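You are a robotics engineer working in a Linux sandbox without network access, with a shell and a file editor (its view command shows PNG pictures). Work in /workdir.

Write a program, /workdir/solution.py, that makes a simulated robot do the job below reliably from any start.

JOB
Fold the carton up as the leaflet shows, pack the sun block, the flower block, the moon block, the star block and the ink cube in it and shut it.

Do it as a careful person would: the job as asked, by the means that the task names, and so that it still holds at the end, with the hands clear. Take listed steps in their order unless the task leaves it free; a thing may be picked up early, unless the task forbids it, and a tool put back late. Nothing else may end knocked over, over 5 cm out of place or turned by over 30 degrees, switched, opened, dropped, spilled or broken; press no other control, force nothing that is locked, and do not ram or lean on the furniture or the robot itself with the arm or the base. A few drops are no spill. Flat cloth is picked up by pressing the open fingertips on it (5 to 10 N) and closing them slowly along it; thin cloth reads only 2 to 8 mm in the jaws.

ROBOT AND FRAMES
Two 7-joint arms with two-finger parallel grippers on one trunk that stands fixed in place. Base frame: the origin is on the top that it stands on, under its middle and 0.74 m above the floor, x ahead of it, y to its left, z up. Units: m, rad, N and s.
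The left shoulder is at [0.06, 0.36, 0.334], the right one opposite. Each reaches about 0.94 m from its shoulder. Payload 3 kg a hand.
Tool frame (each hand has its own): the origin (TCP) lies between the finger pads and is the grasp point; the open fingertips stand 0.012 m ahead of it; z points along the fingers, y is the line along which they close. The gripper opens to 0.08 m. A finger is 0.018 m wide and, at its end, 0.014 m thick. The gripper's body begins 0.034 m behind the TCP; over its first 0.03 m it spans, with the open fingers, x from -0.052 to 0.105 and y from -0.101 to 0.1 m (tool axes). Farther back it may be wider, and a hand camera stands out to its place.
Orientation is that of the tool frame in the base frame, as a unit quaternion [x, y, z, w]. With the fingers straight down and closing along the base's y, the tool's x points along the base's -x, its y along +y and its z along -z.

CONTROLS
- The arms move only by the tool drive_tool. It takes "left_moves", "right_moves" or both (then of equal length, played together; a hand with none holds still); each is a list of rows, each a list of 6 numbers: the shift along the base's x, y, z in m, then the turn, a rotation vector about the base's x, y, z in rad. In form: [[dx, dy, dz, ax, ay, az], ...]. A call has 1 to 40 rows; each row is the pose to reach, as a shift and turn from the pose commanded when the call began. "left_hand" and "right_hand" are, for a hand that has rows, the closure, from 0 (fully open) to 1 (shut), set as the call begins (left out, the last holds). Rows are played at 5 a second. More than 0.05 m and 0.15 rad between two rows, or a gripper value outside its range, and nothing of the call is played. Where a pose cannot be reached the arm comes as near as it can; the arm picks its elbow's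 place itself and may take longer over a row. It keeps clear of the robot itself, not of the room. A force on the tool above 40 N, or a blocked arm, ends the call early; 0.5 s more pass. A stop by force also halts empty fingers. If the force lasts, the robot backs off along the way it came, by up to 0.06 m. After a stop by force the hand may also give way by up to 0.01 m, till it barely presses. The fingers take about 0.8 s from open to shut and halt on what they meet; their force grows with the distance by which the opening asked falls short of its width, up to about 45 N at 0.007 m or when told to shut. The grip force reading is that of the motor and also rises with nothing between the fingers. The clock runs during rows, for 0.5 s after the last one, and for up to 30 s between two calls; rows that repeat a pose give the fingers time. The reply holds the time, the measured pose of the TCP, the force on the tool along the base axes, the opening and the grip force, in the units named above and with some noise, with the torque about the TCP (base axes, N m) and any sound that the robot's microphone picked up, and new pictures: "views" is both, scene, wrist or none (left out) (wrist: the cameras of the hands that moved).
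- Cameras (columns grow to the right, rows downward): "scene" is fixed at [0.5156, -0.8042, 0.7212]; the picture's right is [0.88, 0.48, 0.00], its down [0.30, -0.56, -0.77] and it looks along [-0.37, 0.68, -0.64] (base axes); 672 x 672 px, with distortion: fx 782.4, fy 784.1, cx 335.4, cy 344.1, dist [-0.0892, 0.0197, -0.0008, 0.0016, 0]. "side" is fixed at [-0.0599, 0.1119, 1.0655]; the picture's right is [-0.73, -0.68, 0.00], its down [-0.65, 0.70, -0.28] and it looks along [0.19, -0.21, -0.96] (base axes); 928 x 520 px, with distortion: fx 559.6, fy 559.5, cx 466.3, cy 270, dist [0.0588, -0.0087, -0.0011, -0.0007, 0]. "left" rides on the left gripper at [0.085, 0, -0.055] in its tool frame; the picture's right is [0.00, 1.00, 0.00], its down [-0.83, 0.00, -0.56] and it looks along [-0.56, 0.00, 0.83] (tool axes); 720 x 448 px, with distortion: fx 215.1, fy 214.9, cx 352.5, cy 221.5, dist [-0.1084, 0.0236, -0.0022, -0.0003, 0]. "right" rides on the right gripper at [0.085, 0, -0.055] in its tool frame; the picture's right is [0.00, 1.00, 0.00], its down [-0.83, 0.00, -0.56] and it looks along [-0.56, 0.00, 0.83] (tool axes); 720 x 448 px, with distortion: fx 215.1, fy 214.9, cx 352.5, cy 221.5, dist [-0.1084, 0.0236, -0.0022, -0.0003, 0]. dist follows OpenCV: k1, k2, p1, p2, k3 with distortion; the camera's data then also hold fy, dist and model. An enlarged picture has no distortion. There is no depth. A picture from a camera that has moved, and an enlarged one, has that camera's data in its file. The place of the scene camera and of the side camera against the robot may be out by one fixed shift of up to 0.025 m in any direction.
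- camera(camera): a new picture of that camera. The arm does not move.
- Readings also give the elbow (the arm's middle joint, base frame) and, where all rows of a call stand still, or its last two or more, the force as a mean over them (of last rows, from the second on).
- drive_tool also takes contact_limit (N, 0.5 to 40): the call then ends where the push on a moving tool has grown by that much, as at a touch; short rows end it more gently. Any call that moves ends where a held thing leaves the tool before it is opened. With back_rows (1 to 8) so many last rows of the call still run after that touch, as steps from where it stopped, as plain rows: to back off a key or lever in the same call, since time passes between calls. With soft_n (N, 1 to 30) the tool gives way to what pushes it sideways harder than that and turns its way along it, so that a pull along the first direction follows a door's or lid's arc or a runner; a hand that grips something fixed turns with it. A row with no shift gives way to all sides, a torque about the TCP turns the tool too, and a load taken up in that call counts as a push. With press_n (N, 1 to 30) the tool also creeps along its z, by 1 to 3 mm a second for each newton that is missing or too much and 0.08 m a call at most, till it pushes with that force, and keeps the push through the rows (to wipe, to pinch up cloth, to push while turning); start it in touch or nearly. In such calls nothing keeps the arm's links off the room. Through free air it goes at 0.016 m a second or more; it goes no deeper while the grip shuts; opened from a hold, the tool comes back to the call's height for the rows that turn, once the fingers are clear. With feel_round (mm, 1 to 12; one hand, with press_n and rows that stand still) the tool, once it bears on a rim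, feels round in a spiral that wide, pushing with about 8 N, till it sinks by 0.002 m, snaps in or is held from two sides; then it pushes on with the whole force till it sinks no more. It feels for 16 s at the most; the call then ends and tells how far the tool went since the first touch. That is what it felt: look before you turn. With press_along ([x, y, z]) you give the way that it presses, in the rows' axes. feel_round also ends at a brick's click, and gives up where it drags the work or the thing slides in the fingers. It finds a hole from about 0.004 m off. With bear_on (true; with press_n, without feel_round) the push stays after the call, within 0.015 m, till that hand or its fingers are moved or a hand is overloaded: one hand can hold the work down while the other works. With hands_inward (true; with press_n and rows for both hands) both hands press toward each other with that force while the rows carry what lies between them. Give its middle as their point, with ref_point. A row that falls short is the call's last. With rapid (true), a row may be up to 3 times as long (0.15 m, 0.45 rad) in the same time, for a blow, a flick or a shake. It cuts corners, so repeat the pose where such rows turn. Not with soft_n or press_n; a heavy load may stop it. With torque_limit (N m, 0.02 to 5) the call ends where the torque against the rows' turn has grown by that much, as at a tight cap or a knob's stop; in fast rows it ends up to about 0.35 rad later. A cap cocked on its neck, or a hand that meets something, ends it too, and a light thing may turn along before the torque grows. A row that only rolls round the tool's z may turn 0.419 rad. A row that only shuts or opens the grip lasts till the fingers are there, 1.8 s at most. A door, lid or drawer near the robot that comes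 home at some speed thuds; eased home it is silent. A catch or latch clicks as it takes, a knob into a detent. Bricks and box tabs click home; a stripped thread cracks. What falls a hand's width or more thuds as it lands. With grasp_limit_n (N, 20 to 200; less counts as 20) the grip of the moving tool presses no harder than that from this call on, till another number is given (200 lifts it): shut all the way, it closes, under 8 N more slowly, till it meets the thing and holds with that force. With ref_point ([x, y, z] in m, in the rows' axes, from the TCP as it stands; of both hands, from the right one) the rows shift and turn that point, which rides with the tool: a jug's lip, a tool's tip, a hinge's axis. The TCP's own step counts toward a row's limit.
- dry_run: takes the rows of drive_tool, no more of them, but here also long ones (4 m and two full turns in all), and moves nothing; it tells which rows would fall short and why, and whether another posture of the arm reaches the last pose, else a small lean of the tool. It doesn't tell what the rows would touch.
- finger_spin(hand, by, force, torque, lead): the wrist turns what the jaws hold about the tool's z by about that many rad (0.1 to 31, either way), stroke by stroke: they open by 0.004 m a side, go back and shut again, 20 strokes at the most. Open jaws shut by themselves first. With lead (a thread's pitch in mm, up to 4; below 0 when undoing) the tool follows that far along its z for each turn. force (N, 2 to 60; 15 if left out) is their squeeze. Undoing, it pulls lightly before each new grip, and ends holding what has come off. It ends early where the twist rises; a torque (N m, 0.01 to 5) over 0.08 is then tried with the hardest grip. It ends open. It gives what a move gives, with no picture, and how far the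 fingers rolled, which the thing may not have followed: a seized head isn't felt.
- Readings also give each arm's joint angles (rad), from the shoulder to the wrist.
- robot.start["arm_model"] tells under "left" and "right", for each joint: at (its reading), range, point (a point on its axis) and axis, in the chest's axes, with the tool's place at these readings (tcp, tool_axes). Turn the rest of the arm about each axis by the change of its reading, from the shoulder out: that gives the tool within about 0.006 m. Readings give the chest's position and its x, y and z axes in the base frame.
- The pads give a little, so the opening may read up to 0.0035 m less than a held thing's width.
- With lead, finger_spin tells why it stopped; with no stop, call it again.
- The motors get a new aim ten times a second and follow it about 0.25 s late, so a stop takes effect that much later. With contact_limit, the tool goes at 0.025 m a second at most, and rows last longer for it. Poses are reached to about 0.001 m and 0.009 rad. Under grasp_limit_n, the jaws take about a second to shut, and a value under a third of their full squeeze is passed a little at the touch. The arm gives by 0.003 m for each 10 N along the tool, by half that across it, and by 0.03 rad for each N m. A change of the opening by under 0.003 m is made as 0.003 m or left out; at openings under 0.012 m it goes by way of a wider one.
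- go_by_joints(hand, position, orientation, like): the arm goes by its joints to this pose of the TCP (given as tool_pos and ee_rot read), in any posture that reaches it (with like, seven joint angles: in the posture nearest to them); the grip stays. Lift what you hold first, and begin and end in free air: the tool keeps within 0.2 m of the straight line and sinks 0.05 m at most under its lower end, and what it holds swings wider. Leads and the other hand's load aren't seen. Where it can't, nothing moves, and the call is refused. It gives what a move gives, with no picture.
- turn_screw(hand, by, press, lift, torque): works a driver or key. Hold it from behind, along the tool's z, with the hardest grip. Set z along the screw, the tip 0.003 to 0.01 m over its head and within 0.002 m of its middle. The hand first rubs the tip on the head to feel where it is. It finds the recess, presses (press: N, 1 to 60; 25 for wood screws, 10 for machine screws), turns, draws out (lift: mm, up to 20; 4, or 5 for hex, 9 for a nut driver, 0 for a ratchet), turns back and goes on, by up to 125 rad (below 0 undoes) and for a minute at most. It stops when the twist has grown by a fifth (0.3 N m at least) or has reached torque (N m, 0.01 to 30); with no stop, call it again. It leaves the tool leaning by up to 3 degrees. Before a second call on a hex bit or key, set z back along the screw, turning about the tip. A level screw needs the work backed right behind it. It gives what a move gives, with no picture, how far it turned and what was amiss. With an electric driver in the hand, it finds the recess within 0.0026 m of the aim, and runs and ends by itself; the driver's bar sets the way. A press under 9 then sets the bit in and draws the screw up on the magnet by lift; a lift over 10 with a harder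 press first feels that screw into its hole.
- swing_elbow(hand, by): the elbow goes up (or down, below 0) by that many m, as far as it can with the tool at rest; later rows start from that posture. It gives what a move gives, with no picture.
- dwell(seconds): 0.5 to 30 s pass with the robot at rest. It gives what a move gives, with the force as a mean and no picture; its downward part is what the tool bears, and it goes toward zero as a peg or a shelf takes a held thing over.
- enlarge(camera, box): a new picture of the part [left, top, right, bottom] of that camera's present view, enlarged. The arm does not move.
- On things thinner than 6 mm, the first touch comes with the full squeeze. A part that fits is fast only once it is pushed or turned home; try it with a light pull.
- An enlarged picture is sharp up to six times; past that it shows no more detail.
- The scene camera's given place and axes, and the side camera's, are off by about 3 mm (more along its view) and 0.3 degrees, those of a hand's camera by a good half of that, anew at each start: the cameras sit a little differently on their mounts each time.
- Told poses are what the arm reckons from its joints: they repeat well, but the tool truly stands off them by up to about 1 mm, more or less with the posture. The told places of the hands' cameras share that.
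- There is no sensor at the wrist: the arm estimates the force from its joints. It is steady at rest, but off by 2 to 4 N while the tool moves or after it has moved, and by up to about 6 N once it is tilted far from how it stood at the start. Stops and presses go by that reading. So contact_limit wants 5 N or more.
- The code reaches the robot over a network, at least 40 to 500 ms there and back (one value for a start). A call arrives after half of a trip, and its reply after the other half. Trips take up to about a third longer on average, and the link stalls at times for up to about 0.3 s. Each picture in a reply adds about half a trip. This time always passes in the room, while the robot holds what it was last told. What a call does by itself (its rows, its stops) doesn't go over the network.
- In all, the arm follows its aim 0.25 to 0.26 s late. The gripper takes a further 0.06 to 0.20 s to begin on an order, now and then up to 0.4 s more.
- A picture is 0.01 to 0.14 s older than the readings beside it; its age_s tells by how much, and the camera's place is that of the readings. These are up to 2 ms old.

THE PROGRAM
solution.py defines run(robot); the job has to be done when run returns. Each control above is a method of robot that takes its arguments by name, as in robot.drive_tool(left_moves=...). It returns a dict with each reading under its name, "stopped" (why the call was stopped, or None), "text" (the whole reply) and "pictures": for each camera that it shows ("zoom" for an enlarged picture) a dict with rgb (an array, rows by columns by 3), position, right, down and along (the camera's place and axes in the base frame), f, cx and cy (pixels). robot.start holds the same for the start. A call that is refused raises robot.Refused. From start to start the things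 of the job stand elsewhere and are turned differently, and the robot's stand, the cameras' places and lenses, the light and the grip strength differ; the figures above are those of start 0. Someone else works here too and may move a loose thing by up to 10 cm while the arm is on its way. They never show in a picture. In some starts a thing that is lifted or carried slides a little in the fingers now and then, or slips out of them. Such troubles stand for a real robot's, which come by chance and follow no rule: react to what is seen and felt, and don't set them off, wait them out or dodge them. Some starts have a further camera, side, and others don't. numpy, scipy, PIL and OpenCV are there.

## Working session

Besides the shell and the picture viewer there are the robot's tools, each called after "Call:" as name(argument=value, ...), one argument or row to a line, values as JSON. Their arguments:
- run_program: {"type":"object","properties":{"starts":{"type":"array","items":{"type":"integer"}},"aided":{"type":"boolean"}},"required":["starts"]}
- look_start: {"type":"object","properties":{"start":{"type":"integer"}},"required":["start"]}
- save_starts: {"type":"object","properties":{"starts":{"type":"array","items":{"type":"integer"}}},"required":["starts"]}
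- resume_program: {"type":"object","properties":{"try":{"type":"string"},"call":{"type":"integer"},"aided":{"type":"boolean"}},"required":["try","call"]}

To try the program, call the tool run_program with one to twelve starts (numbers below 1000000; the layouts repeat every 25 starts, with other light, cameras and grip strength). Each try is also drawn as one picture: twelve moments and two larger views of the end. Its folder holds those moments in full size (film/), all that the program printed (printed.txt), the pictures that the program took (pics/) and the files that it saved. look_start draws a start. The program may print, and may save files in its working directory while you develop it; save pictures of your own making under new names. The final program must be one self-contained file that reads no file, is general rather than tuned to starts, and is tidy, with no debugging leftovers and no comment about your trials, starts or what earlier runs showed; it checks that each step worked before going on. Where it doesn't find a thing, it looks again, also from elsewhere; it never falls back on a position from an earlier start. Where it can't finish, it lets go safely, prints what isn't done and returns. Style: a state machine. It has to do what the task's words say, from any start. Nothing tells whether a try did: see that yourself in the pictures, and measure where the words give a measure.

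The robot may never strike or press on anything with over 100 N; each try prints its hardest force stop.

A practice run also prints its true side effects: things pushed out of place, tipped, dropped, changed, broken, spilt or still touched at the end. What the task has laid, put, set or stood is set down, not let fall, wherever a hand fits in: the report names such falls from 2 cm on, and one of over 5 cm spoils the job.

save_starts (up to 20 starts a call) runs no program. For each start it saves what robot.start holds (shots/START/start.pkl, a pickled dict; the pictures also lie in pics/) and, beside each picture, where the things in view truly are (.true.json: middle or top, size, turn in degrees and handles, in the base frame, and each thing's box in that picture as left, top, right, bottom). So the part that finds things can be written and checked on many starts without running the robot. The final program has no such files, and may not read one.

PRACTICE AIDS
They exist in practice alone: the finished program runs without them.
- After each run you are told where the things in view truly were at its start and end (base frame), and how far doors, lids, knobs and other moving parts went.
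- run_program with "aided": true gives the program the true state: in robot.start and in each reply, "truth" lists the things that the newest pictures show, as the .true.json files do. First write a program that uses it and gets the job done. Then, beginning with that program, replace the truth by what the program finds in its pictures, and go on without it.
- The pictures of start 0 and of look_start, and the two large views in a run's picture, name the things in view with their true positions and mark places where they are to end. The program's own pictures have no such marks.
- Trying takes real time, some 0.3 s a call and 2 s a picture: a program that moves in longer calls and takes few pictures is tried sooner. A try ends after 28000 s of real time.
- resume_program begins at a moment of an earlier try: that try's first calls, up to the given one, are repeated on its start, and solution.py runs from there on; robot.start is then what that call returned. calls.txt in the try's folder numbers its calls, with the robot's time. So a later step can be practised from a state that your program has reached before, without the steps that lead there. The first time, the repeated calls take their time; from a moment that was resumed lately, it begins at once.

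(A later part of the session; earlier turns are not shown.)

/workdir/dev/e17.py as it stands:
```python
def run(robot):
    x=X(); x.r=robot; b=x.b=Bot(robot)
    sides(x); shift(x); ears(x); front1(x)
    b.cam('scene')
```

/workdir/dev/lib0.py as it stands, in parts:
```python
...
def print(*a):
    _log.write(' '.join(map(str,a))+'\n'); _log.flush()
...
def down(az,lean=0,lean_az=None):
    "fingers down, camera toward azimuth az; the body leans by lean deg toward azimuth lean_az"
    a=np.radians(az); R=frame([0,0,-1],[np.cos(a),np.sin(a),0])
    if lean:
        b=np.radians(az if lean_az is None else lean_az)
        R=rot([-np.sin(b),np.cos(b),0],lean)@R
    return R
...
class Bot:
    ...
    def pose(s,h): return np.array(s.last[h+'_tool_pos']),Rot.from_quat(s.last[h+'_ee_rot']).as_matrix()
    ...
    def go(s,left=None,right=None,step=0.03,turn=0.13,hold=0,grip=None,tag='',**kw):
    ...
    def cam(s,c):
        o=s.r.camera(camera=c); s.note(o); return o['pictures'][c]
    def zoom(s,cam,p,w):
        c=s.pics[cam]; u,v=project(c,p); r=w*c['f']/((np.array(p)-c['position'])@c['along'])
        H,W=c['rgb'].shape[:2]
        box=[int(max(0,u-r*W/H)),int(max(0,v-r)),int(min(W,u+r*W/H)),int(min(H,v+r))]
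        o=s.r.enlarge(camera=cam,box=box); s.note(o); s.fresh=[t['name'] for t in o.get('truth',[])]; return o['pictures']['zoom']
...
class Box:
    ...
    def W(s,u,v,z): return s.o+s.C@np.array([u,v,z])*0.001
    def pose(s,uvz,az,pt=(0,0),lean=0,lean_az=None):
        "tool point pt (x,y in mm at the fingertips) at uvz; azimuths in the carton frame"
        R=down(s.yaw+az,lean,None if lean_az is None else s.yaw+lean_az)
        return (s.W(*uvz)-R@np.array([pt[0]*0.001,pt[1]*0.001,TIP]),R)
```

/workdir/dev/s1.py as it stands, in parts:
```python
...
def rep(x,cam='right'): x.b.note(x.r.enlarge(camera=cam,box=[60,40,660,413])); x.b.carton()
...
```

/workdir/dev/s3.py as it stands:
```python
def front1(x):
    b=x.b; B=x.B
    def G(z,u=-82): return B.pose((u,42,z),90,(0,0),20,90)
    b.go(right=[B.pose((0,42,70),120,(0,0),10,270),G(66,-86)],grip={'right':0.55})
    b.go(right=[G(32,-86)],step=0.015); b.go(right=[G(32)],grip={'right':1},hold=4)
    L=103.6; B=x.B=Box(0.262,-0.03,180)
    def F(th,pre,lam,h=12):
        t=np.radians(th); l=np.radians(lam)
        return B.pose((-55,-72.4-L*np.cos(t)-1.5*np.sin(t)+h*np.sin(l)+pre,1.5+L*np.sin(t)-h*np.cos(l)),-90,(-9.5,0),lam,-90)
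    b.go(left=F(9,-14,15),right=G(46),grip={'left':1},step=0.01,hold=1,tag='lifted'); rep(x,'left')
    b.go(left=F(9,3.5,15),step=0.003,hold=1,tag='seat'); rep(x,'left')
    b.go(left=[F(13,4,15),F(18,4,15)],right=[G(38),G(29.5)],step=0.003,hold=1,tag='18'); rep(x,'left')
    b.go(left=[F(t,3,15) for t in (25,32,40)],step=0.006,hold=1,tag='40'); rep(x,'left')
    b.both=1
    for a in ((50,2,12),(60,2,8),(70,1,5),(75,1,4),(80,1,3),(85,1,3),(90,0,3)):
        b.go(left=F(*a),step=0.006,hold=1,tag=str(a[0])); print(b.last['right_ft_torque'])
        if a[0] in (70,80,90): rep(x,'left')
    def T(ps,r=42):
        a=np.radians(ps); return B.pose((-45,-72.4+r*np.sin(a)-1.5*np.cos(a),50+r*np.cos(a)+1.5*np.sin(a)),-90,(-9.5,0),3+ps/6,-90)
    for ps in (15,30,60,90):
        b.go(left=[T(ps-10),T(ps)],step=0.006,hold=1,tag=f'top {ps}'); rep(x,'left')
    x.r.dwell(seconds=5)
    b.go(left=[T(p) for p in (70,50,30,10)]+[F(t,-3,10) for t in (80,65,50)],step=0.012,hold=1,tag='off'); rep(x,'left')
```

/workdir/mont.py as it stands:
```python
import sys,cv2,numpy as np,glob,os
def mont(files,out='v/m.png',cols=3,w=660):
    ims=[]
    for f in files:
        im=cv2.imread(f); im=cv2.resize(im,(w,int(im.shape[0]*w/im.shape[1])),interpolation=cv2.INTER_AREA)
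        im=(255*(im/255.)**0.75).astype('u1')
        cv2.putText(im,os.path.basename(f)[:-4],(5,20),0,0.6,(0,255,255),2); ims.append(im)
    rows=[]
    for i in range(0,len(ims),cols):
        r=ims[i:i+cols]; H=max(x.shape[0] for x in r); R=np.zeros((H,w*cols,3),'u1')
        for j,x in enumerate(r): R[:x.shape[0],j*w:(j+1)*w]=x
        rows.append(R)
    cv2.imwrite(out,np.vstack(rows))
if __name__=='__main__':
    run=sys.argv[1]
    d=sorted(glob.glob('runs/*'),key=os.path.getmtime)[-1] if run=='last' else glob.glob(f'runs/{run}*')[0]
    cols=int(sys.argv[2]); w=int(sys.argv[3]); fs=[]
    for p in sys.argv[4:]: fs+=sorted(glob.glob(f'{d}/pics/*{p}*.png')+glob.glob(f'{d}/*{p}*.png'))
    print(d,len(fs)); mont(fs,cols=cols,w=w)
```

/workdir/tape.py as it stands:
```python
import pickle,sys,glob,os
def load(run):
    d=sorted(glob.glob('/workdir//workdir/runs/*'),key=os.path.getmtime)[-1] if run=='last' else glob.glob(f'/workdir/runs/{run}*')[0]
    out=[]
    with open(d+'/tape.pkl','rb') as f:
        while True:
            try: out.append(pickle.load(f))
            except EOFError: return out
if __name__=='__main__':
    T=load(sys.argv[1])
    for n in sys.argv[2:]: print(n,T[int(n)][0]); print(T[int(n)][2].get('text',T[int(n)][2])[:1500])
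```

Call:
resume_program(
  try="037_start20",
  call=104,
  aided=true,
)

```text
start 20: the program ran to its end; ended at 270 s after 22 calls; force stops 0; side effects: order tray was pushed out of place; gift box left side is still touched; picture: runs/038_start20/film.png
truly, at the start (base frame, m): carton middle [0.244, -0.093, 0.002], turned -165.0 degrees; sun block middle [0.041, 0.163, 0.014], turned -95.0 degrees; carton inside top [0.245, -0.095, 0.003], turned -165.0 degrees; flower block middle [0.102, 0.158, 0.014], turned -95.0 degrees; moon block middle [0.223, 0.149, 0.014], turned -95.0 degrees; star block middle [0.284, 0.144, 0.014], turned -95.0 degrees; ink cube middle [0.162, 0.153, 0.014], turned -95.0 degrees; box folding leaflet middle [0.515, -0.046, 0.133], turned -88.0 degrees; yellow t-shirt middle [0.481, 0.35, 0.036], its own corners (two of the hem, then the upper outer ends) [[0.402, 0.345, 0.005], [0.474, 0.353, 0.005], [0.53, 0.251, 0.005], [0.426, 0.426, 0.005]], the middle of its top edge [0.565, 0.327, 0.009], 20% lying open; blue basket middle [0.478, 0.34, 0.04], turned -90.0 degrees; carton left side middle [0.347, -0.066, 0.002], turned to -0.0 degrees (shut 90.0, open 0.0); carton left front ear middle [0.322, 0.028, 0.002], turned to -0.0 degrees (shut 90.0, open 0.0); carton left back ear middle [0.371, -0.159, 0.002], turned to 0.0 degrees (shut 90.0, open 0.0); order tray middle [0.162, 0.153, 0.005], turned -5.0 degrees
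truly, at the end (base frame, m): carton middle [0.261, -0.031, 0.002], turned -180.0 degrees; flower block middle [0.099, 0.211, 0.014], turned -89.0 degrees; moon block middle [0.221, 0.213, 0.014], turned -89.0 degrees; star block middle [0.282, 0.213, 0.014], turned -89.0 degrees; ink cube middle [0.16, 0.211, 0.014], turned -89.0 degrees; carton left back ear middle [0.316, -0.102, 0.026], turned to 83.0 degrees (shut 90.0, open 0.0); carton left side middle [0.343, -0.03, 0.026], turned to 89.6 degrees (shut 90.0, open 0.0); carton inner wall middle [0.26, 0.067, 0.067], turned to 4.1 degrees (shut 90.0, open 0.0); carton wall top middle [0.26, 0.074, 0.041], turned to 54.5 degrees (shut 90.0, open 0.0); carton left front ear middle [0.313, 0.039, 0.027], turned to 86.7 degrees (shut 90.0, open 0.0); carton back wall middle [0.262, -0.127, 0.002], turned to 0.1 degrees (shut 90.0, open 0.0); carton front wall middle [0.261, 0.058, 0.02], turned to 46.3 degrees (shut 90.0, open 0.0); carton right back ear middle [0.203, -0.099, 0.03], turned to 89.8 degrees (shut 90.0, open 0.0); carton left lid wing middle [0.357, -0.221, 0.002], turned to 0.2 degrees (shut 90.0, open 0.0); carton right front ear middle [0.204, 0.038, 0.031], turned to 88.2 degrees (shut 90.0, open 0.0); carton lid middle [0.262, -0.218, 0.002], turned to -0.0 degrees (shut 90.0, open 0.0)
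truly, parts that move: carton left side turns from 90 (shut) to 0 (open) degrees: -0 at the start, -0 to 90.1 on the way, 89.6 at the end; carton left front ear turns from 90 (shut) to 0 (open) degrees: -0 at the start, -0 to 95.6 on the way, 86.7 at the end; carton left back ear turns from 90 (shut) to 0 (open) degrees: 0 at the start, 0 to 83.2 on the way, 83 at the end; carton inner wall turns from 90 (shut) to 0 (open) degrees: 0.2 at the start, 0.2 to 12 on the way, 4.1 at the end; carton wall top turns from 90 (shut) to 0 (open) degrees: -0.1 at the start, -0.3 to 95.7 on the way, 54.5 at the end; carton front wall turns from 90 (shut) to 0 (open) degrees: -0 at the start, -0 to 90.7 on the way, 46.3 at the end; carton back wall turns from 90 (shut) to 0 (open) degrees: -0 at the start, -0.3 to 0.3 on the way, 0.1 at the end; carton lid turns from 90 (shut) to 0 (open) degrees: 0 at the start, 0 to 0 on the way, -0 at the end
```

```bash
cd /workdir; ./lg
```

```text
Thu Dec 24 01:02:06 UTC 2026
/workdir/runs/038_start20

=== live from here
 carton [0.262, -0.031, 0.002] -180.0 0 {'ls': 90.0, 'lfe': 86.5, 'lbe': 83.1, 'rbe': 89.9, 'fw': 24.5, 'wt': 17.9, 'iw': 11.6}
[50] #105 t=243.2 l p=317 118 80 e=-0.2 0.4 -0.5 F=0 0 -1 op=0 r p=344 -78 44 e=-0.1 -1.1 2.3 F=-3 -5 17 op=2
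[-0.71, -0.18, 0.01]
[60] #106 t=244.8 l p=317 103 90 e=-0.2 -0.3 -0.6 F=-0 2 -1 op=0 r p=344 -77 44 e=-0.1 -0.7 1.9 F=-0 -4 21 op=3
[-0.44, 0.09, 0.15]
[70] #107 t=246.3 l p=317 88 99 e=-0.1 -0.1 -0.2 F=-1 0 -0 op=0 r p=344 -77 43 e=-0.1 -0.6 1.6 F=-1 -6 20 op=2
[-0.65, 0.18, 0.12]
 carton [0.261, -0.03, 0.002] -180.0 0 {'ls': 89.9, 'lfe': 87.8, 'lbe': 83.1, 'rbe': 89.8, 'rfe': 89.4, 'fw': 59.8, 'wt': 12.8, 'iw': 6.9}
[75] #109 t=247.7 l p=317 79 102 e=0.2 -0.3 -0.2 F=1 2 -0 op=0 r p=344 -77 43 e=-0.2 -0.6 1.3 F=-3 -7 24 op=3
[-0.6, 0.22, -0.14]
[80] #110 t=249.0 l p=318 70 104 e=0.5 -0.0 0.4 F=-1 1 -2 op=0 r p=344 -78 44 e=-0.3 -1.2 1.8 F=-1 -1 -0 op=3
[-0.16, 0.02, -0.03]
 carton [0.261, -0.031, 0.002] -180.0 0 {'ls': 89.7, 'lfe': 88.4, 'lbe': 83.1, 'rbe': 89.8, 'rfe': 89.4, 'fw': 70.7, 'wt': 11.9, 'iw': 5.7}
[85] #112 t=250.4 l p=317 62 105 e=0.0 0.2 0.1 F=-0 2 0 op=0 r p=344 -77 44 e=-0.2 -0.9 1.7 F=0 -1 -1 op=3
[-0.33, 0.01, -0.04]
[90] #113 t=251.6 l p=318 53 105 e=0.5 -0.2 -0.3 F=-0 2 2 op=0 r p=344 -77 43 e=-0.4 -0.9 1.6 F=2 -2 1 op=3
[-0.34, 0.15, 0.03]
 carton [0.261, -0.031, 0.002] -180.0 0 {'ls': 89.8, 'lfe': 89.2, 'lbe': 83.1, 'rbe': 89.8, 'rfe': 89.4, 'fw': 83.2, 'wt': 9.9, 'iw': 4.2}
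[top 15] #115 t=253.5 l p=307 44 103 e=0.3 0.0 -0.4 F=0 0 -1 op=0 r p=344 -77 43 e=-0.3 -0.7 0.9 F=1 2 1 op=3
 carton [0.261, -0.031, 0.002] -180.0 0 {'ls': 89.5, 'lfe': 89.6, 'lbe': 83.1, 'rbe': 89.8, 'rfe': 90.5, 'fw': 89.8, 'wt': 9.3, 'iw': 3.6}
[top 30] #117 t=255.1 l p=307 34 99 e=0.4 -0.3 -0.2 F=-1 1 1 op=0 r p=344 -78 43 e=-0.3 -1.5 1.1 F=1 -3 -2 op=3
 carton [0.261, -0.031, 0.002] -180.0 0 {'ls': 89.7, 'lfe': 92.0, 'lbe': 83.1, 'rbe': 89.8, 'rfe': 92.3, 'fw': 90.7, 'wt': 17.6, 'iw': 10.2}
[top 60] #119 t=257.2 l p=307 19 84 e=0.0 0.0 0.8 F=-0 -1 2 op=0 r p=343 -78 43 e=-0.6 -1.3 1.0 F=-1 -1 1 op=3
 carton [0.261, -0.031, 0.002] -180.0 0 {'ls': 89.6, 'lfe': 95.6, 'lbe': 83.1, 'rbe': 89.8, 'rfe': 97.3, 'fw': 90.7, 'wt': 46.7, 'iw': 12.0}
[top 90] #121 t=259.3 l p=308 13 63 e=0.8 -0.1 1.7 F=-2 -1 5 op=0 r p=344 -77 43 e=-0.3 -0.4 0.8 F=-2 -3 18 op=3
 carton [0.261, -0.03, 0.002] -180.0 0 {'ls': 90.0, 'lfe': 92.8, 'lbe': 83.1, 'rs': 90.5, 'rbe': 89.8, 'rfe': 95.2, 'fw': 90.6, 'wt': 93.7, 'iw': 11.5}
[off] #124 t=269.4 l p=317 122 80 e=0.0 -0.6 -0.1 F=-1 -2 0 op=0 r p=344 -77 42 e=-0.3 -0.8 0.7 F=-1 1 2 op=2
 carton [0.261, -0.031, 0.002] -180.0 0 {'ls': 89.8, 'lfe': 86.8, 'lbe': 83.0, 'rbe': 89.8, 'rfe': 88.2, 'fw': 46.3, 'wt': 54.5, 'iw': 4.1}
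```

```bash
cd /workdir; cat >> dev/s3.py <<'E'
def front2(x):
    b=x.b; B=x.B; b.both=0
    def Q(v,z,y,lam,u=10): return B.pose((u,v,z),0,(0,y),lam,-90)
    sg=np.sign((down(B.yaw)@[0,1,0])@(B.C@[0,1,0]))
    w=46
    b.go(left=[Q(-135,85,sg*(w/2+14),12)],right=B.pose((-82,44,31.5),90,(0,0),26,90),grip={'left':1-w/80}); rep(x,'left')
    def T(ps,r=42):
        a=np.radians(ps); return Q(-72.4+r*np.sin(a)-1.5*np.cos(a),50+r*np.cos(a)+1.5*np.sin(a),sg*(w/2+14),12)
    b.go(left=[Q(-108,78,sg*(w/2+14),12),Q(-85,87,sg*(w/2+14),12)]+[T(p) for p in (15,30,45,60,75)],step=0.008,hold=1,tag='75'); rep(x,'left')
    b.go(left=[Q(-31,54,sg*w/2,12),Q(-30,44,sg*w/2,10)],step=0.005,hold=1,tag='in'); rep(x,'left')
    b.go(left=[Q(-29.5,30,sg*w/2,8)],step=0.005,hold=1,tag='down'); rep(x,'left')
    b.go(right=B.pose((-82,44,33),90,(0,0),26,90),grip={'right':0.6},hold=3)
    b.go(right=[B.pose((-82,60,66),90,(0,0),26,90),B.pose((-82,130,80),90,(0,0),10,90)])
    for w,z in ((36,25),(28,21),(20,18),(13,16)):
        b.go(left=Q(-74.4,z,-sg*w/2,0),grip={'left':1-w/80},step=0.005,hold=2,tag=f'w {w}'); rep(x,'left')
    b.go(left=Q(-74.4,16,-sg*4.5,0),grip={'left':1},hold=4,tag='shut'); rep(x,'left')
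    b.go(left=Q(-69,16,0,0),grip={'left':0.6},hold=3); b.go(left=Q(-69,80,0,0),tag='free'); rep(x,'left')
E
sed -i 's/front1(x)$/front1(x); front2(x)/' dev/e17.py; ./fk e17 038 125
```

```text
126  l=[252,143,90] q=[-1.3,0.2,2.1,3.1,0.2,-0.1,0.6] r=[344,-81,44] q=[-0.4,0.6,1.0,2.8,0.5,-0.3,-1.6] | l own 17@12/13; l lim -29J4@12/13
128  l=[252,40,67] q=[0.3,0.2,0.7,2.9,0.2,-0.1,0.8] | l own 17@0/20; l lim -25J4@0/20
130  l=[252,24,53] q=[0.6,0.3,0.4,2.8,0.2,-0.1,0.8] | arms 18L8R8@5/7
132  l=[252,23,40] q=[0.8,0.3,0.3,2.8,0.2,-0.1,0.8] | arms 10L8R8@2/4
134  r=[344,-81,45] q=[-0.4,0.6,1.0,2.8,0.5,-0.3,-1.6] | arms 10L8R8@0/4
135  r=[344,-163,93] q=[-0.8,-0.0,1.5,2.9,0.8,0.2,-1.6] | arms 17L8R8@0/5
   hand gap 6 at row 2 of 4
   hand gap 6 at row 0 of 4
   hand gap 14 at row 0 of 5
end
```

```bash
cd /workdir; python3 - <<'E'
s=open('dev/s3.py').read()
s=s.replace("b=x.b; B=x.B; b.both=0\n","b=x.b; B=x.B=Box(0.265,-0.07,180); b.both=0\n").replace("lam,u=10)","lam,u=10)").replace("Q(-29.5,30,sg*w/2,8)","Q(-29.5,30,sg*w/2,12)").replace("Q(-30,44,sg*w/2,10)","Q(-30,44,sg*w/2,12)")
s=s.replace("b.go(left=[Q(-135,85,sg*(w/2+14),12)]","b.go(left=[Q(-125,85,sg*(w/2+14),6)]")
open('dev/s3.py','w').write(s)
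E
./fk e17 038 125
```

```text
126  l=[255,92,94] q=[-1.2,0.1,2.1,3.0,0.0,0.1,0.9] r=[347,-121,44] q=[-0.5,0.6,1.1,2.9,0.5,-0.3,-1.7] | l lim 16J4@12/13
128  l=[255,0,67] q=[0.5,0.3,0.5,2.8,0.1,-0.0,0.9] | l lim 20J4@0/19
130  l=[255,-16,52] q=[0.7,0.3,0.4,2.7,0.1,-0.1,0.9] | arms 21L8R8@6/8
132  l=[255,-16,38] q=[0.7,0.4,0.3,2.7,0.1,-0.1,0.9] | arms 16L8R8@2/4
134  r=[347,-121,45] q=[-0.5,0.6,1.1,2.9,0.5,-0.3,-1.7] | arms 16L8R8@0/4
135  r=[347,-203,93] q=[-1.5,0.1,2.0,3.0,0.4,0.1,-1.5] | r lim 18J4@4/5
   hand gap 12 at row 2 of 4
   hand gap 12 at row 0 of 4
end
```

Call:
resume_program(
  try="038_start20",
  call=125,
  aided=true,
)

```text
start 20: the program ran to its end; ended at 298 s after 24 calls; force stops 0; side effects: order tray was pushed out of place; picture: runs/039_start20/film.png
truly, at the start (base frame, m): carton middle [0.244, -0.093, 0.002], turned -165.0 degrees; sun block middle [0.041, 0.163, 0.014], turned -95.0 degrees; carton inside top [0.245, -0.095, 0.003], turned -165.0 degrees; flower block middle [0.102, 0.158, 0.014], turned -95.0 degrees; moon block middle [0.223, 0.149, 0.014], turned -95.0 degrees; star block middle [0.284, 0.144, 0.014], turned -95.0 degrees; ink cube middle [0.162, 0.153, 0.014], turned -95.0 degrees; box folding leaflet middle [0.515, -0.046, 0.133], turned -88.0 degrees; yellow t-shirt middle [0.481, 0.35, 0.036], its own corners (two of the hem, then the upper outer ends) [[0.402, 0.345, 0.005], [0.474, 0.353, 0.005], [0.53, 0.251, 0.005], [0.426, 0.426, 0.005]], the middle of its top edge [0.565, 0.327, 0.009], 20% lying open; blue basket middle [0.478, 0.34, 0.04], turned -90.0 degrees; carton left side middle [0.347, -0.066, 0.002], turned to -0.0 degrees (shut 90.0, open 0.0); carton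 left front ear middle [0.322, 0.028, 0.002], turned to -0.0 degrees (shut 90.0, open 0.0); carton left back ear middle [0.371, -0.159, 0.002], turned to 0.0 degrees (shut 90.0, open 0.0); order tray middle [0.162, 0.153, 0.005], turned -5.0 degrees
truly, at the end (base frame, m): carton middle [0.265, -0.07, 0.002], turned -180.0 degrees; sun block middle [0.038, 0.21, 0.014], turned -89.0 degrees; carton inside top [0.265, -0.072, 0.003], turned -180.0 degrees; flower block middle [0.099, 0.211, 0.014], turned -89.0 degrees; moon block middle [0.221, 0.213, 0.014], turned -89.0 degrees; star block middle [0.282, 0.213, 0.014], turned -89.0 degrees; ink cube middle [0.16, 0.211, 0.014], turned -89.0 degrees; carton wall top middle [0.265, -0.002, 0.051], turned to 77.4 degrees (shut 90.0, open 0.0); carton inner wall middle [0.265, -0.006, 0.028], turned to 101.5 degrees (shut 90.0, open 0.0); carton front wall middle [0.265, 0.001, 0.026], turned to 89.6 degrees (shut 90.0, open 0.0); carton right front ear middle [0.212, -0.002, 0.027], turned to 89.6 degrees (shut 90.0, open 0.0); carton left front ear middle [0.318, -0.002, 0.027], turned to 89.6 degrees (shut 90.0, open 0.0); carton left back ear middle [0.32, -0.142, 0.027], turned to 82.3 degrees (shut 90.0, open 0.0); carton left lid wing middle [0.361, -0.261, 0.002], turned to 0.2 degrees (shut 90.0, open 0.0); carton right side middle [0.183, -0.07, 0.026], turned to 88.6 degrees (shut 90.0, open 0.0); carton back wall middle [0.265, -0.167, 0.002], turned to -0.1 degrees (shut 90.0, open 0.0)
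truly, parts that move: carton left side turns from 90 (shut) to 0 (open) degrees: -0 at the start, -0 to 90 on the way, 88.6 at the end; carton left front ear turns from 90 (shut) to 0 (open) degrees: -0 at the start, -0 to 95.6 on the way, 89.6 at the end; carton left back ear turns from 90 (shut) to 0 (open) degrees: 0 at the start, 0 to 83.1 on the way, 82.3 at the end; carton inner wall turns from 90 (shut) to 0 (open) degrees: 11.6 at the start, 3.6 to 103.1 on the way, 101.5 at the end; carton wall top turns from 90 (shut) to 0 (open) degrees: 17.9 at the start, 9.3 to 95.7 on the way, 77.4 at the end; carton front wall turns from 90 (shut) to 0 (open) degrees: 24.5 at the start, 24.5 to 90.8 on the way, 89.6 at the end; carton back wall turns from 90 (shut) to 0 (open) degrees: 0.1 at the start, -0.8 to 6 on the way, -0.1 at the end; carton right back ear turns from 90 (shut) to 0 (open) degrees: 89.9 at the start, 89.8 to 89.9 on the way, 89.8 at the end
```

```bash
cd /workdir; ./lg
```

```text
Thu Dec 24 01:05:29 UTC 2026
/workdir/runs/039_start20

=== live from here
 carton [0.261, -0.031, 0.002] -180.0 0 {'ls': 89.8, 'lfe': 86.8, 'lbe': 83.0, 'rbe': 89.8, 'rfe': 88.2, 'fw': 46.3, 'wt': 54.5, 'iw': 4.1}
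 carton [0.265, -0.07, 0.009] -180.0 6 {'ls': 89.6, 'lfe': 86.8, 'lbe': 83.0, 'rbe': 89.8, 'rfe': 88.2, 'bw': 6.0, 'fw': 46.3, 'wt': 54.5, 'iw': 4.1}
[75] #128 t=278.4 l p=256 1 68 e=0.6 -0.5 1.0 F=-1 -0 3 op=46
 carton [0.264, -0.072, 0.004] -180.0 2 {'ls': 89.9, 'lfe': 89.1, 'lbe': 83.0, 'rs': 85.5, 'rbe': 89.8, 'rfe': 98.8, 'bw': 2.0, 'fw': 80.5, 'wt': 83.7, 'iw': 8.3}
[in] #130 t=280.8 l p=256 -15 54 e=0.8 -0.1 1.6 F=-1 0 6 op=46
 carton [0.265, -0.074, 0.002] -180.0 0 {'ls': 89.9, 'lfe': 90.0, 'lbe': 83.0, 'rs': 91.6, 'rbe': 89.8, 'rfe': 104.5, 'fw': 90.5, 'wt': 90.1, 'iw': 11.1}
 hand gap 12 at row 2 of 4
[down] #132 t=282.5 l p=256 -17 42 e=1.5 -1.7 4.1 F=0 -1 10 op=46
 carton [0.264, -0.074, 0.002] -180.0 0 {'ls': 89.8, 'lfe': 92.3, 'lbe': 83.0, 'rs': 90.4, 'rbe': 89.8, 'rfe': 94.7, 'fw': 89.7, 'wt': 85.5, 'iw': 38.0}
 hand gap 12 at row 0 of 4
[w 36] #136 t=287.3 l p=256 -14 38 e=0.6 0.0 0.1 F=0 -2 0 op=36
 carton [0.265, -0.07, 0.002] -180.0 0 {'ls': 89.4, 'lfe': 89.5, 'lbe': 82.8, 'rs': 89.5, 'rfe': 89.5, 'fw': 87.6, 'wt': 89.8, 'iw': 47.0}
[w 28] #138 t=288.9 STOP stopped in row 3 (left hand): the held thing left the tool; the commanded pose is now the measured one l p=256 -10 35 e=0.5 -0.6 1.1 F=0 -1 2 op=27
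 carton [0.265, -0.07, 0.002] -180.0 0 {'ls': 89.2, 'lfe': 89.5, 'lbe': 82.8, 'rs': 89.1, 'rfe': 89.5, 'fw': 88.2, 'wt': 89.2, 'iw': 61.1}
[w 20] #140 t=290.5 l p=256 -9 35 e=0.7 -3.0 3.8 F=-0 -5 7 op=19
 carton [0.265, -0.072, 0.002] -180.0 0 {'ls': 89.2, 'lfe': 89.5, 'lbe': 82.7, 'rs': 89.2, 'rfe': 89.5, 'fw': 88.7, 'wt': 90.9, 'iw': 70.7}
[w 13] #142 t=291.9 l p=256 -6 35 e=1.1 -3.8 5.8 F=-3 -4 12 op=16
 carton [0.265, -0.071, 0.002] -180.0 0 {'ls': 88.6, 'lfe': 89.7, 'lbe': 82.7, 'rs': 88.6, 'rfe': 89.7, 'fw': 89.1, 'wt': 80.4, 'iw': 86.0}
[shut] #144 t=294.3 l p=256 -3 34 e=0.8 -2.9 4.9 F=-1 -4 12 op=9
 carton [0.265, -0.071, 0.002] -180.0 1 {'ls': 88.6, 'lfe': 89.6, 'lbe': 82.3, 'rs': 88.6, 'rfe': 89.6, 'bw': -0.8, 'fw': 89.7, 'wt': 77.3, 'iw': 103.1}
[free] #147 t=297.8 l p=255 -1 93 e=0.1 0.3 -0.4 F=-1 -0 -2 op=32
 carton [0.265, -0.07, 0.002] -180.0 0 {'ls': 88.6, 'lfe': 89.6, 'lbe': 82.3, 'rs': 88.6, 'rfe': 89.6, 'fw': 89.6, 'wt': 77.4, 'iw': 101.5}
```

```bash
cd /workdir; python3 tape.py 039 140 142 144 | grep -v '^\(left_\|right_\|chest\|t:\|left joints\)'; python3 - <<'E'
import glob
from mont import mont
from tape import load
T=load('039'); print([k for k in T[144][2]]); print([t for t in T[148][2]['truth'] if 'inner' in t['name'] or 'top' in t['name']])
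p=sorted(glob.glob('runs/039*/pics/*.png')); mont(p[-9:-8]+p[-6:-5]+p[-4:],cols=3,w=660)
E
```

```text
140 drive_tool
142 drive_tool
144 drive_tool
['stopped', 'text', 't', 'left_tool_pos', 'left_ee_rot', 'left_wrist_force', 'left_mean force', 'left_ft_torque', 'left_opening', 'left_grasp_force', 'left_joint angles', 'left_elbow', 'right_tool_pos', 'right_ee_rot', 'right_wrist_force', 'right_mean force', 'right_ft_torque', 'right_opening', 'right_grasp_force', 'right_joint angles', 'right_elbow', "left joints allow a turn about the tool's z of", 'chest position', 'chest axes', 'truth', 'pictures']
[{'name': 'carton wall top', 'centre': [0.265, -0.002, 0.051], 'moves': 'turns', 'axis': [1.0, 0.0, 0.0], 'pivot': [0.265, 0.002, 0.051], 'now': 77.4, 'shut_open': [90.0, 0.0]}, {'name': 'carton inner wall', 'centre': [0.265, -0.006, 0.028], 'handles': [[0.265, -0.006, 0.012]], 'moves': 'turns', 'axis': [1.0, 0.0, 0.0], 'pivot': [0.265, -0.005, 0.052], 'now': 101.5, 'shut_open': [90.0, 0.0]}]
```

View /workdir/v/m.png

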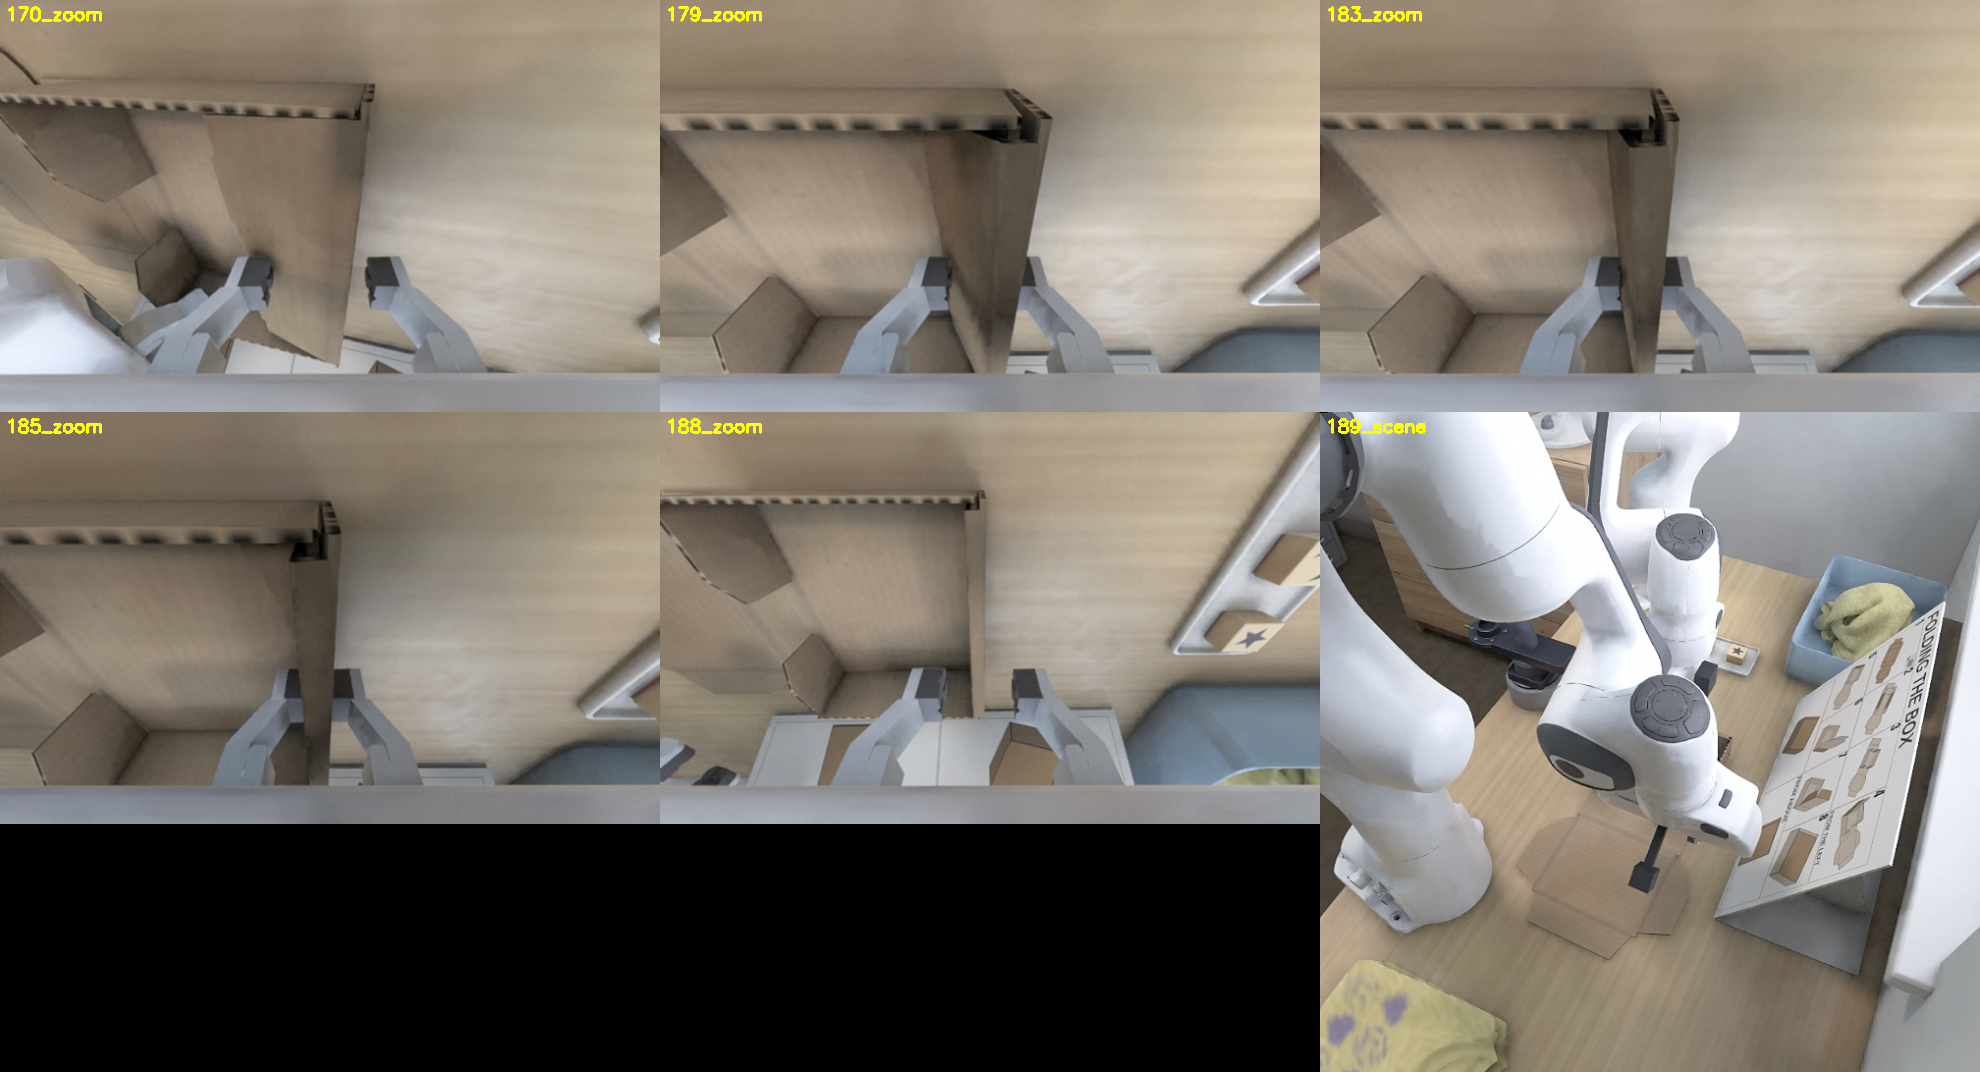

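```bash
cd /workdir; python3 - <<'E'
from tape import load
T=load('039')
import collections
print(collections.Counter(k for e in T for k in e[2] if not k.startswith(('left','right'))))
for n,e in enumerate(T):
    t=e[2].get('text','')
    if 'click' in t or 'sound' in t or 'hear' in t: print(n,t[-200:])
E
cat >> dev/s3.py <<'E'
def front3(x):
    b=x.b; B=x.B
    for z in (56,51,49,47,45):
        b.go(left=B.pose((0,-68,z),0),grip={'left':1},step=0.01 if z>55 else 0.002,hold=3,tag=f'top {z}')
        if z<50: rep(x,'left')
    b.go(left=B.pose((0,-68,70),0)); rep(x,'left')
    b.go(left=[B.pose((0,-30,90),-45),B.pose((0,10,90),-90)]); b.go(left=B.pose((0,-10,110),-90,(0,0),35,90)) if 0 else 0
    b.go(right=[B.pose((-20,100,120),90)],left=[B.pose((-60,-160,150),-90)]); b.cam('right')
    b.zoom('right',B.W(0,-64,5),0.06)
E
sed -i 's/front2(x)$/front2(x); front3(x)/' dev/e17.py; ./fk e17 039 148
```

```text
Counter({'stopped': 150, 'text': 150, 'truth': 150, 'pictures': 150, 't': 104, 'chest position': 104, 'chest axes': 104, '1.05 times; it has an f, cx and cy of its own': 45, 'arm_model': 1, 'stopped in row 3 (left hand)': 1, 'taken': 1})
159  l=[265,-80,103] q=[1.0,0.2,0.2,2.4,-0.1,0.4,-0.4] | arms -8L6R5@13/14
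160  l=[325,90,163] q=[0.8,-0.2,0.0,2.8,0.0,0.5,-0.8] r=[285,-171,132] q=[-2.2,0.3,2.8,3.0,-0.3,0.4,-0.7] | r lim -3J4@6/7

Traceback (most recent call last):
  File "solution.py", line 303, in run
    try: _inner(_Tape(robot))
         ~~~~~~^^^^^^^^^^^^^^
  File "solution.py", line 262, in run
    sides(x); shift(x); ears(x); front1(x); front2(x); front3(x)
                                                       ~~~~~~^^^
  File "solution.py", line 259, in front3
    b.zoom('right',B.W(0,-64,5),0.06)
    ~~~~~~^^^^^^^^^^^^^^^^^^^^^^^^^^^
  File "solution.py", line 100, in zoom
    c=s.pics[cam]; u,v=project(c,p); r=w*c['f']/((np.array(p)-c['position'])@c['along'])
                       ~~~~~~~^^^^^
  File "solution.py", line 21, in project
    d=np.asarray(P)-np.array(c['position']); z=d@np.array(c['along']); x=d@np.array(c['right'])/z; y=d@np.array(c['down'])/z
                             ~^^^^^^^^^^^^
KeyError: 'position'
```

Call:
resume_program(
  try="039_start20",
  call=148,
  aided=true,
)

```text
start 20: the program ran to its end; ended at 312 s after 12 calls; force stops 0; side effects: order tray was pushed out of place; picture: runs/040_start20/film.png
truly, at the start (base frame, m): carton middle [0.244, -0.093, 0.002], turned -165.0 degrees; sun block middle [0.041, 0.163, 0.014], turned -95.0 degrees; carton inside top [0.245, -0.095, 0.003], turned -165.0 degrees; flower block middle [0.102, 0.158, 0.014], turned -95.0 degrees; moon block middle [0.223, 0.149, 0.014], turned -95.0 degrees; star block middle [0.284, 0.144, 0.014], turned -95.0 degrees; ink cube middle [0.162, 0.153, 0.014], turned -95.0 degrees; box folding leaflet middle [0.515, -0.046, 0.133], turned -88.0 degrees; yellow t-shirt middle [0.481, 0.35, 0.036], its own corners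 (two of the hem, then the upper outer ends) [[0.402, 0.345, 0.005], [0.474, 0.353, 0.005], [0.53, 0.251, 0.005], [0.426, 0.426, 0.005]], the middle of its top edge [0.565, 0.327, 0.009], 20% lying open; blue basket middle [0.478, 0.34, 0.04], turned -90.0 degrees; carton left side middle [0.347, -0.066, 0.002], turned to -0.0 degrees (shut 90.0, open 0.0); carton left front ear middle [0.322, 0.028, 0.002], turned to -0.0 degrees (shut 90.0, open 0.0); carton left back ear middle [0.371, -0.159, 0.002], turned to 0.0 degrees (shut 90.0, open 0.0); order tray middle [0.162, 0.153, 0.005], turned -5.0 degrees
truly, at the end (base frame, m): carton middle [0.265, -0.071, 0.002], turned -180.0 degrees; sun block middle [0.038, 0.21, 0.014], turned -89.0 degrees; carton inside top [0.265, -0.072, 0.003], turned -180.0 degrees; flower block middle [0.099, 0.211, 0.014], turned -89.0 degrees; moon block middle [0.221, 0.213, 0.014], turned -89.0 degrees; star block middle [0.282, 0.213, 0.014], turned -89.0 degrees; ink cube middle [0.16, 0.211, 0.014], turned -89.0 degrees; carton wall top middle [0.265, -0.002, 0.051], turned to 84.0 degrees (shut 90.0, open 0.0); carton left back ear middle [0.32, -0.142, 0.027], turned to 82.3 degrees (shut 90.0, open 0.0); carton inner wall middle [0.265, -0.006, 0.027], turned to 95.1 degrees (shut 90.0, open 0.0); carton front wall middle [0.265, 0.001, 0.026], turned to 89.4 degrees (shut 90.0, open 0.0); carton left lid wing middle [0.36, -0.261, 0.002], turned to 0.2 degrees (shut 90.0, open 0.0); carton left side middle [0.347, -0.07, 0.026], turned to 88.9 degrees (shut 90.0, open 0.0); carton right side middle [0.183, -0.071, 0.026], turned to 88.9 degrees (shut 90.0, open 0.0); carton left front ear middle [0.318, -0.002, 0.027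], turned to 89.6 degrees (shut 90.0, open 0.0); carton right front ear middle [0.212, -0.002, 0.027], turned to 89.6 degrees (shut 90.0, open 0.0)
truly, parts that move: carton left side turns from 90 (shut) to 0 (open) degrees: -0 at the start, -0 to 89.9 on the way, 88.9 at the end; carton left front ear turns from 90 (shut) to 0 (open) degrees: -0 at the start, -0 to 95.5 on the way, 89.6 at the end; carton left back ear turns from 90 (shut) to 0 (open) degrees: 0 at the start, 0 to 83 on the way, 82.3 at the end; carton inner wall turns from 90 (shut) to 0 (open) degrees: 4.1 at the start, 4.1 to 103.1 on the way, 95.1 at the end; carton wall top turns from 90 (shut) to 0 (open) degrees: 54.5 at the start, 54.5 to 90.9 on the way, 84 at the end; carton back wall turns from 90 (shut) to 0 (open) degrees: 0.1 at the start, -0.8 to 6 on the way, -0 at the end; carton front wall turns from 90 (shut) to 0 (open) degrees: 46.3 at the start, 46.3 to 90.8 on the way, 89.4 at the end; carton right back ear turns from 90 (shut) to 0 (open) degrees: 89.8 at the start, 89.1 to 89.8 on the way, 89.1 at the end
```

```bash
cd /workdir; ./lg
```

```text
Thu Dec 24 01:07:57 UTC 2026
/workdir/runs/040_start20

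=== live from here
 carton [0.265, -0.07, 0.002] -180.0 0 {'ls': 88.6, 'lfe': 89.6, 'lbe': 82.3, 'rs': 88.6, 'rfe': 89.6, 'fw': 89.6, 'wt': 77.4, 'iw': 101.5}
[top 56] #149 t=300.4 l p=266 -2 69 e=0.5 -0.4 -0.2 F=-1 0 1 op=0
[top 51] #150 t=302.2 l p=265 -3 66 e=0.4 -0.8 1.7 F=-0 -0 4 op=0
 ['heard: click, click']
[top 49] #151 t=303.6 l p=265 -3 66 e=0.4 -1.0 3.5 F=-1 1 10 op=0
 carton [0.265, -0.07, 0.002] -180.0 0 {'ls': 88.8, 'lfe': 89.8, 'lbe': 82.3, 'rs': 88.8, 'rfe': 89.8, 'fw': 89.7, 'wt': 80.8, 'iw': 98.3}
[top 47] #153 t=305.3 l p=266 -3 66 e=0.8 -1.3 5.4 F=-2 1 12 op=0
 carton [0.265, -0.07, 0.002] -180.0 0 {'ls': 88.8, 'lfe': 90.5, 'lbe': 82.3, 'rs': 88.8, 'rfe': 90.5, 'fw': 90.3, 'wt': 80.9, 'iw': 98.1}
[top 45] #155 t=306.9 l p=266 -4 65 e=0.8 -1.7 7.0 F=-2 1 17 op=0
 carton [0.265, -0.07, 0.002] -180.0 0 {'ls': 88.9, 'lfe': 90.8, 'lbe': 82.3, 'rs': 88.9, 'rfe': 90.8, 'fw': 90.5, 'wt': 83.6, 'iw': 95.5}
 carton [0.265, -0.071, 0.002] -180.0 0 {'ls': 88.9, 'lfe': 89.6, 'lbe': 82.3, 'rs': 88.9, 'rfe': 89.6, 'fw': 89.4, 'wt': 84.0, 'iw': 95.1} l p=265 -70 103 e=0.0 10.2 -0.1 F=0 0 -1 op=0 q=0.9 0.2 0.2 2.5 -0.1 0.4 -0.2
 ['left hand out of reach, approached as far as the arm can: row 13 (row 13: the arm would meet the other arm; short by 0.004 m and 0.087 rad)']
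```

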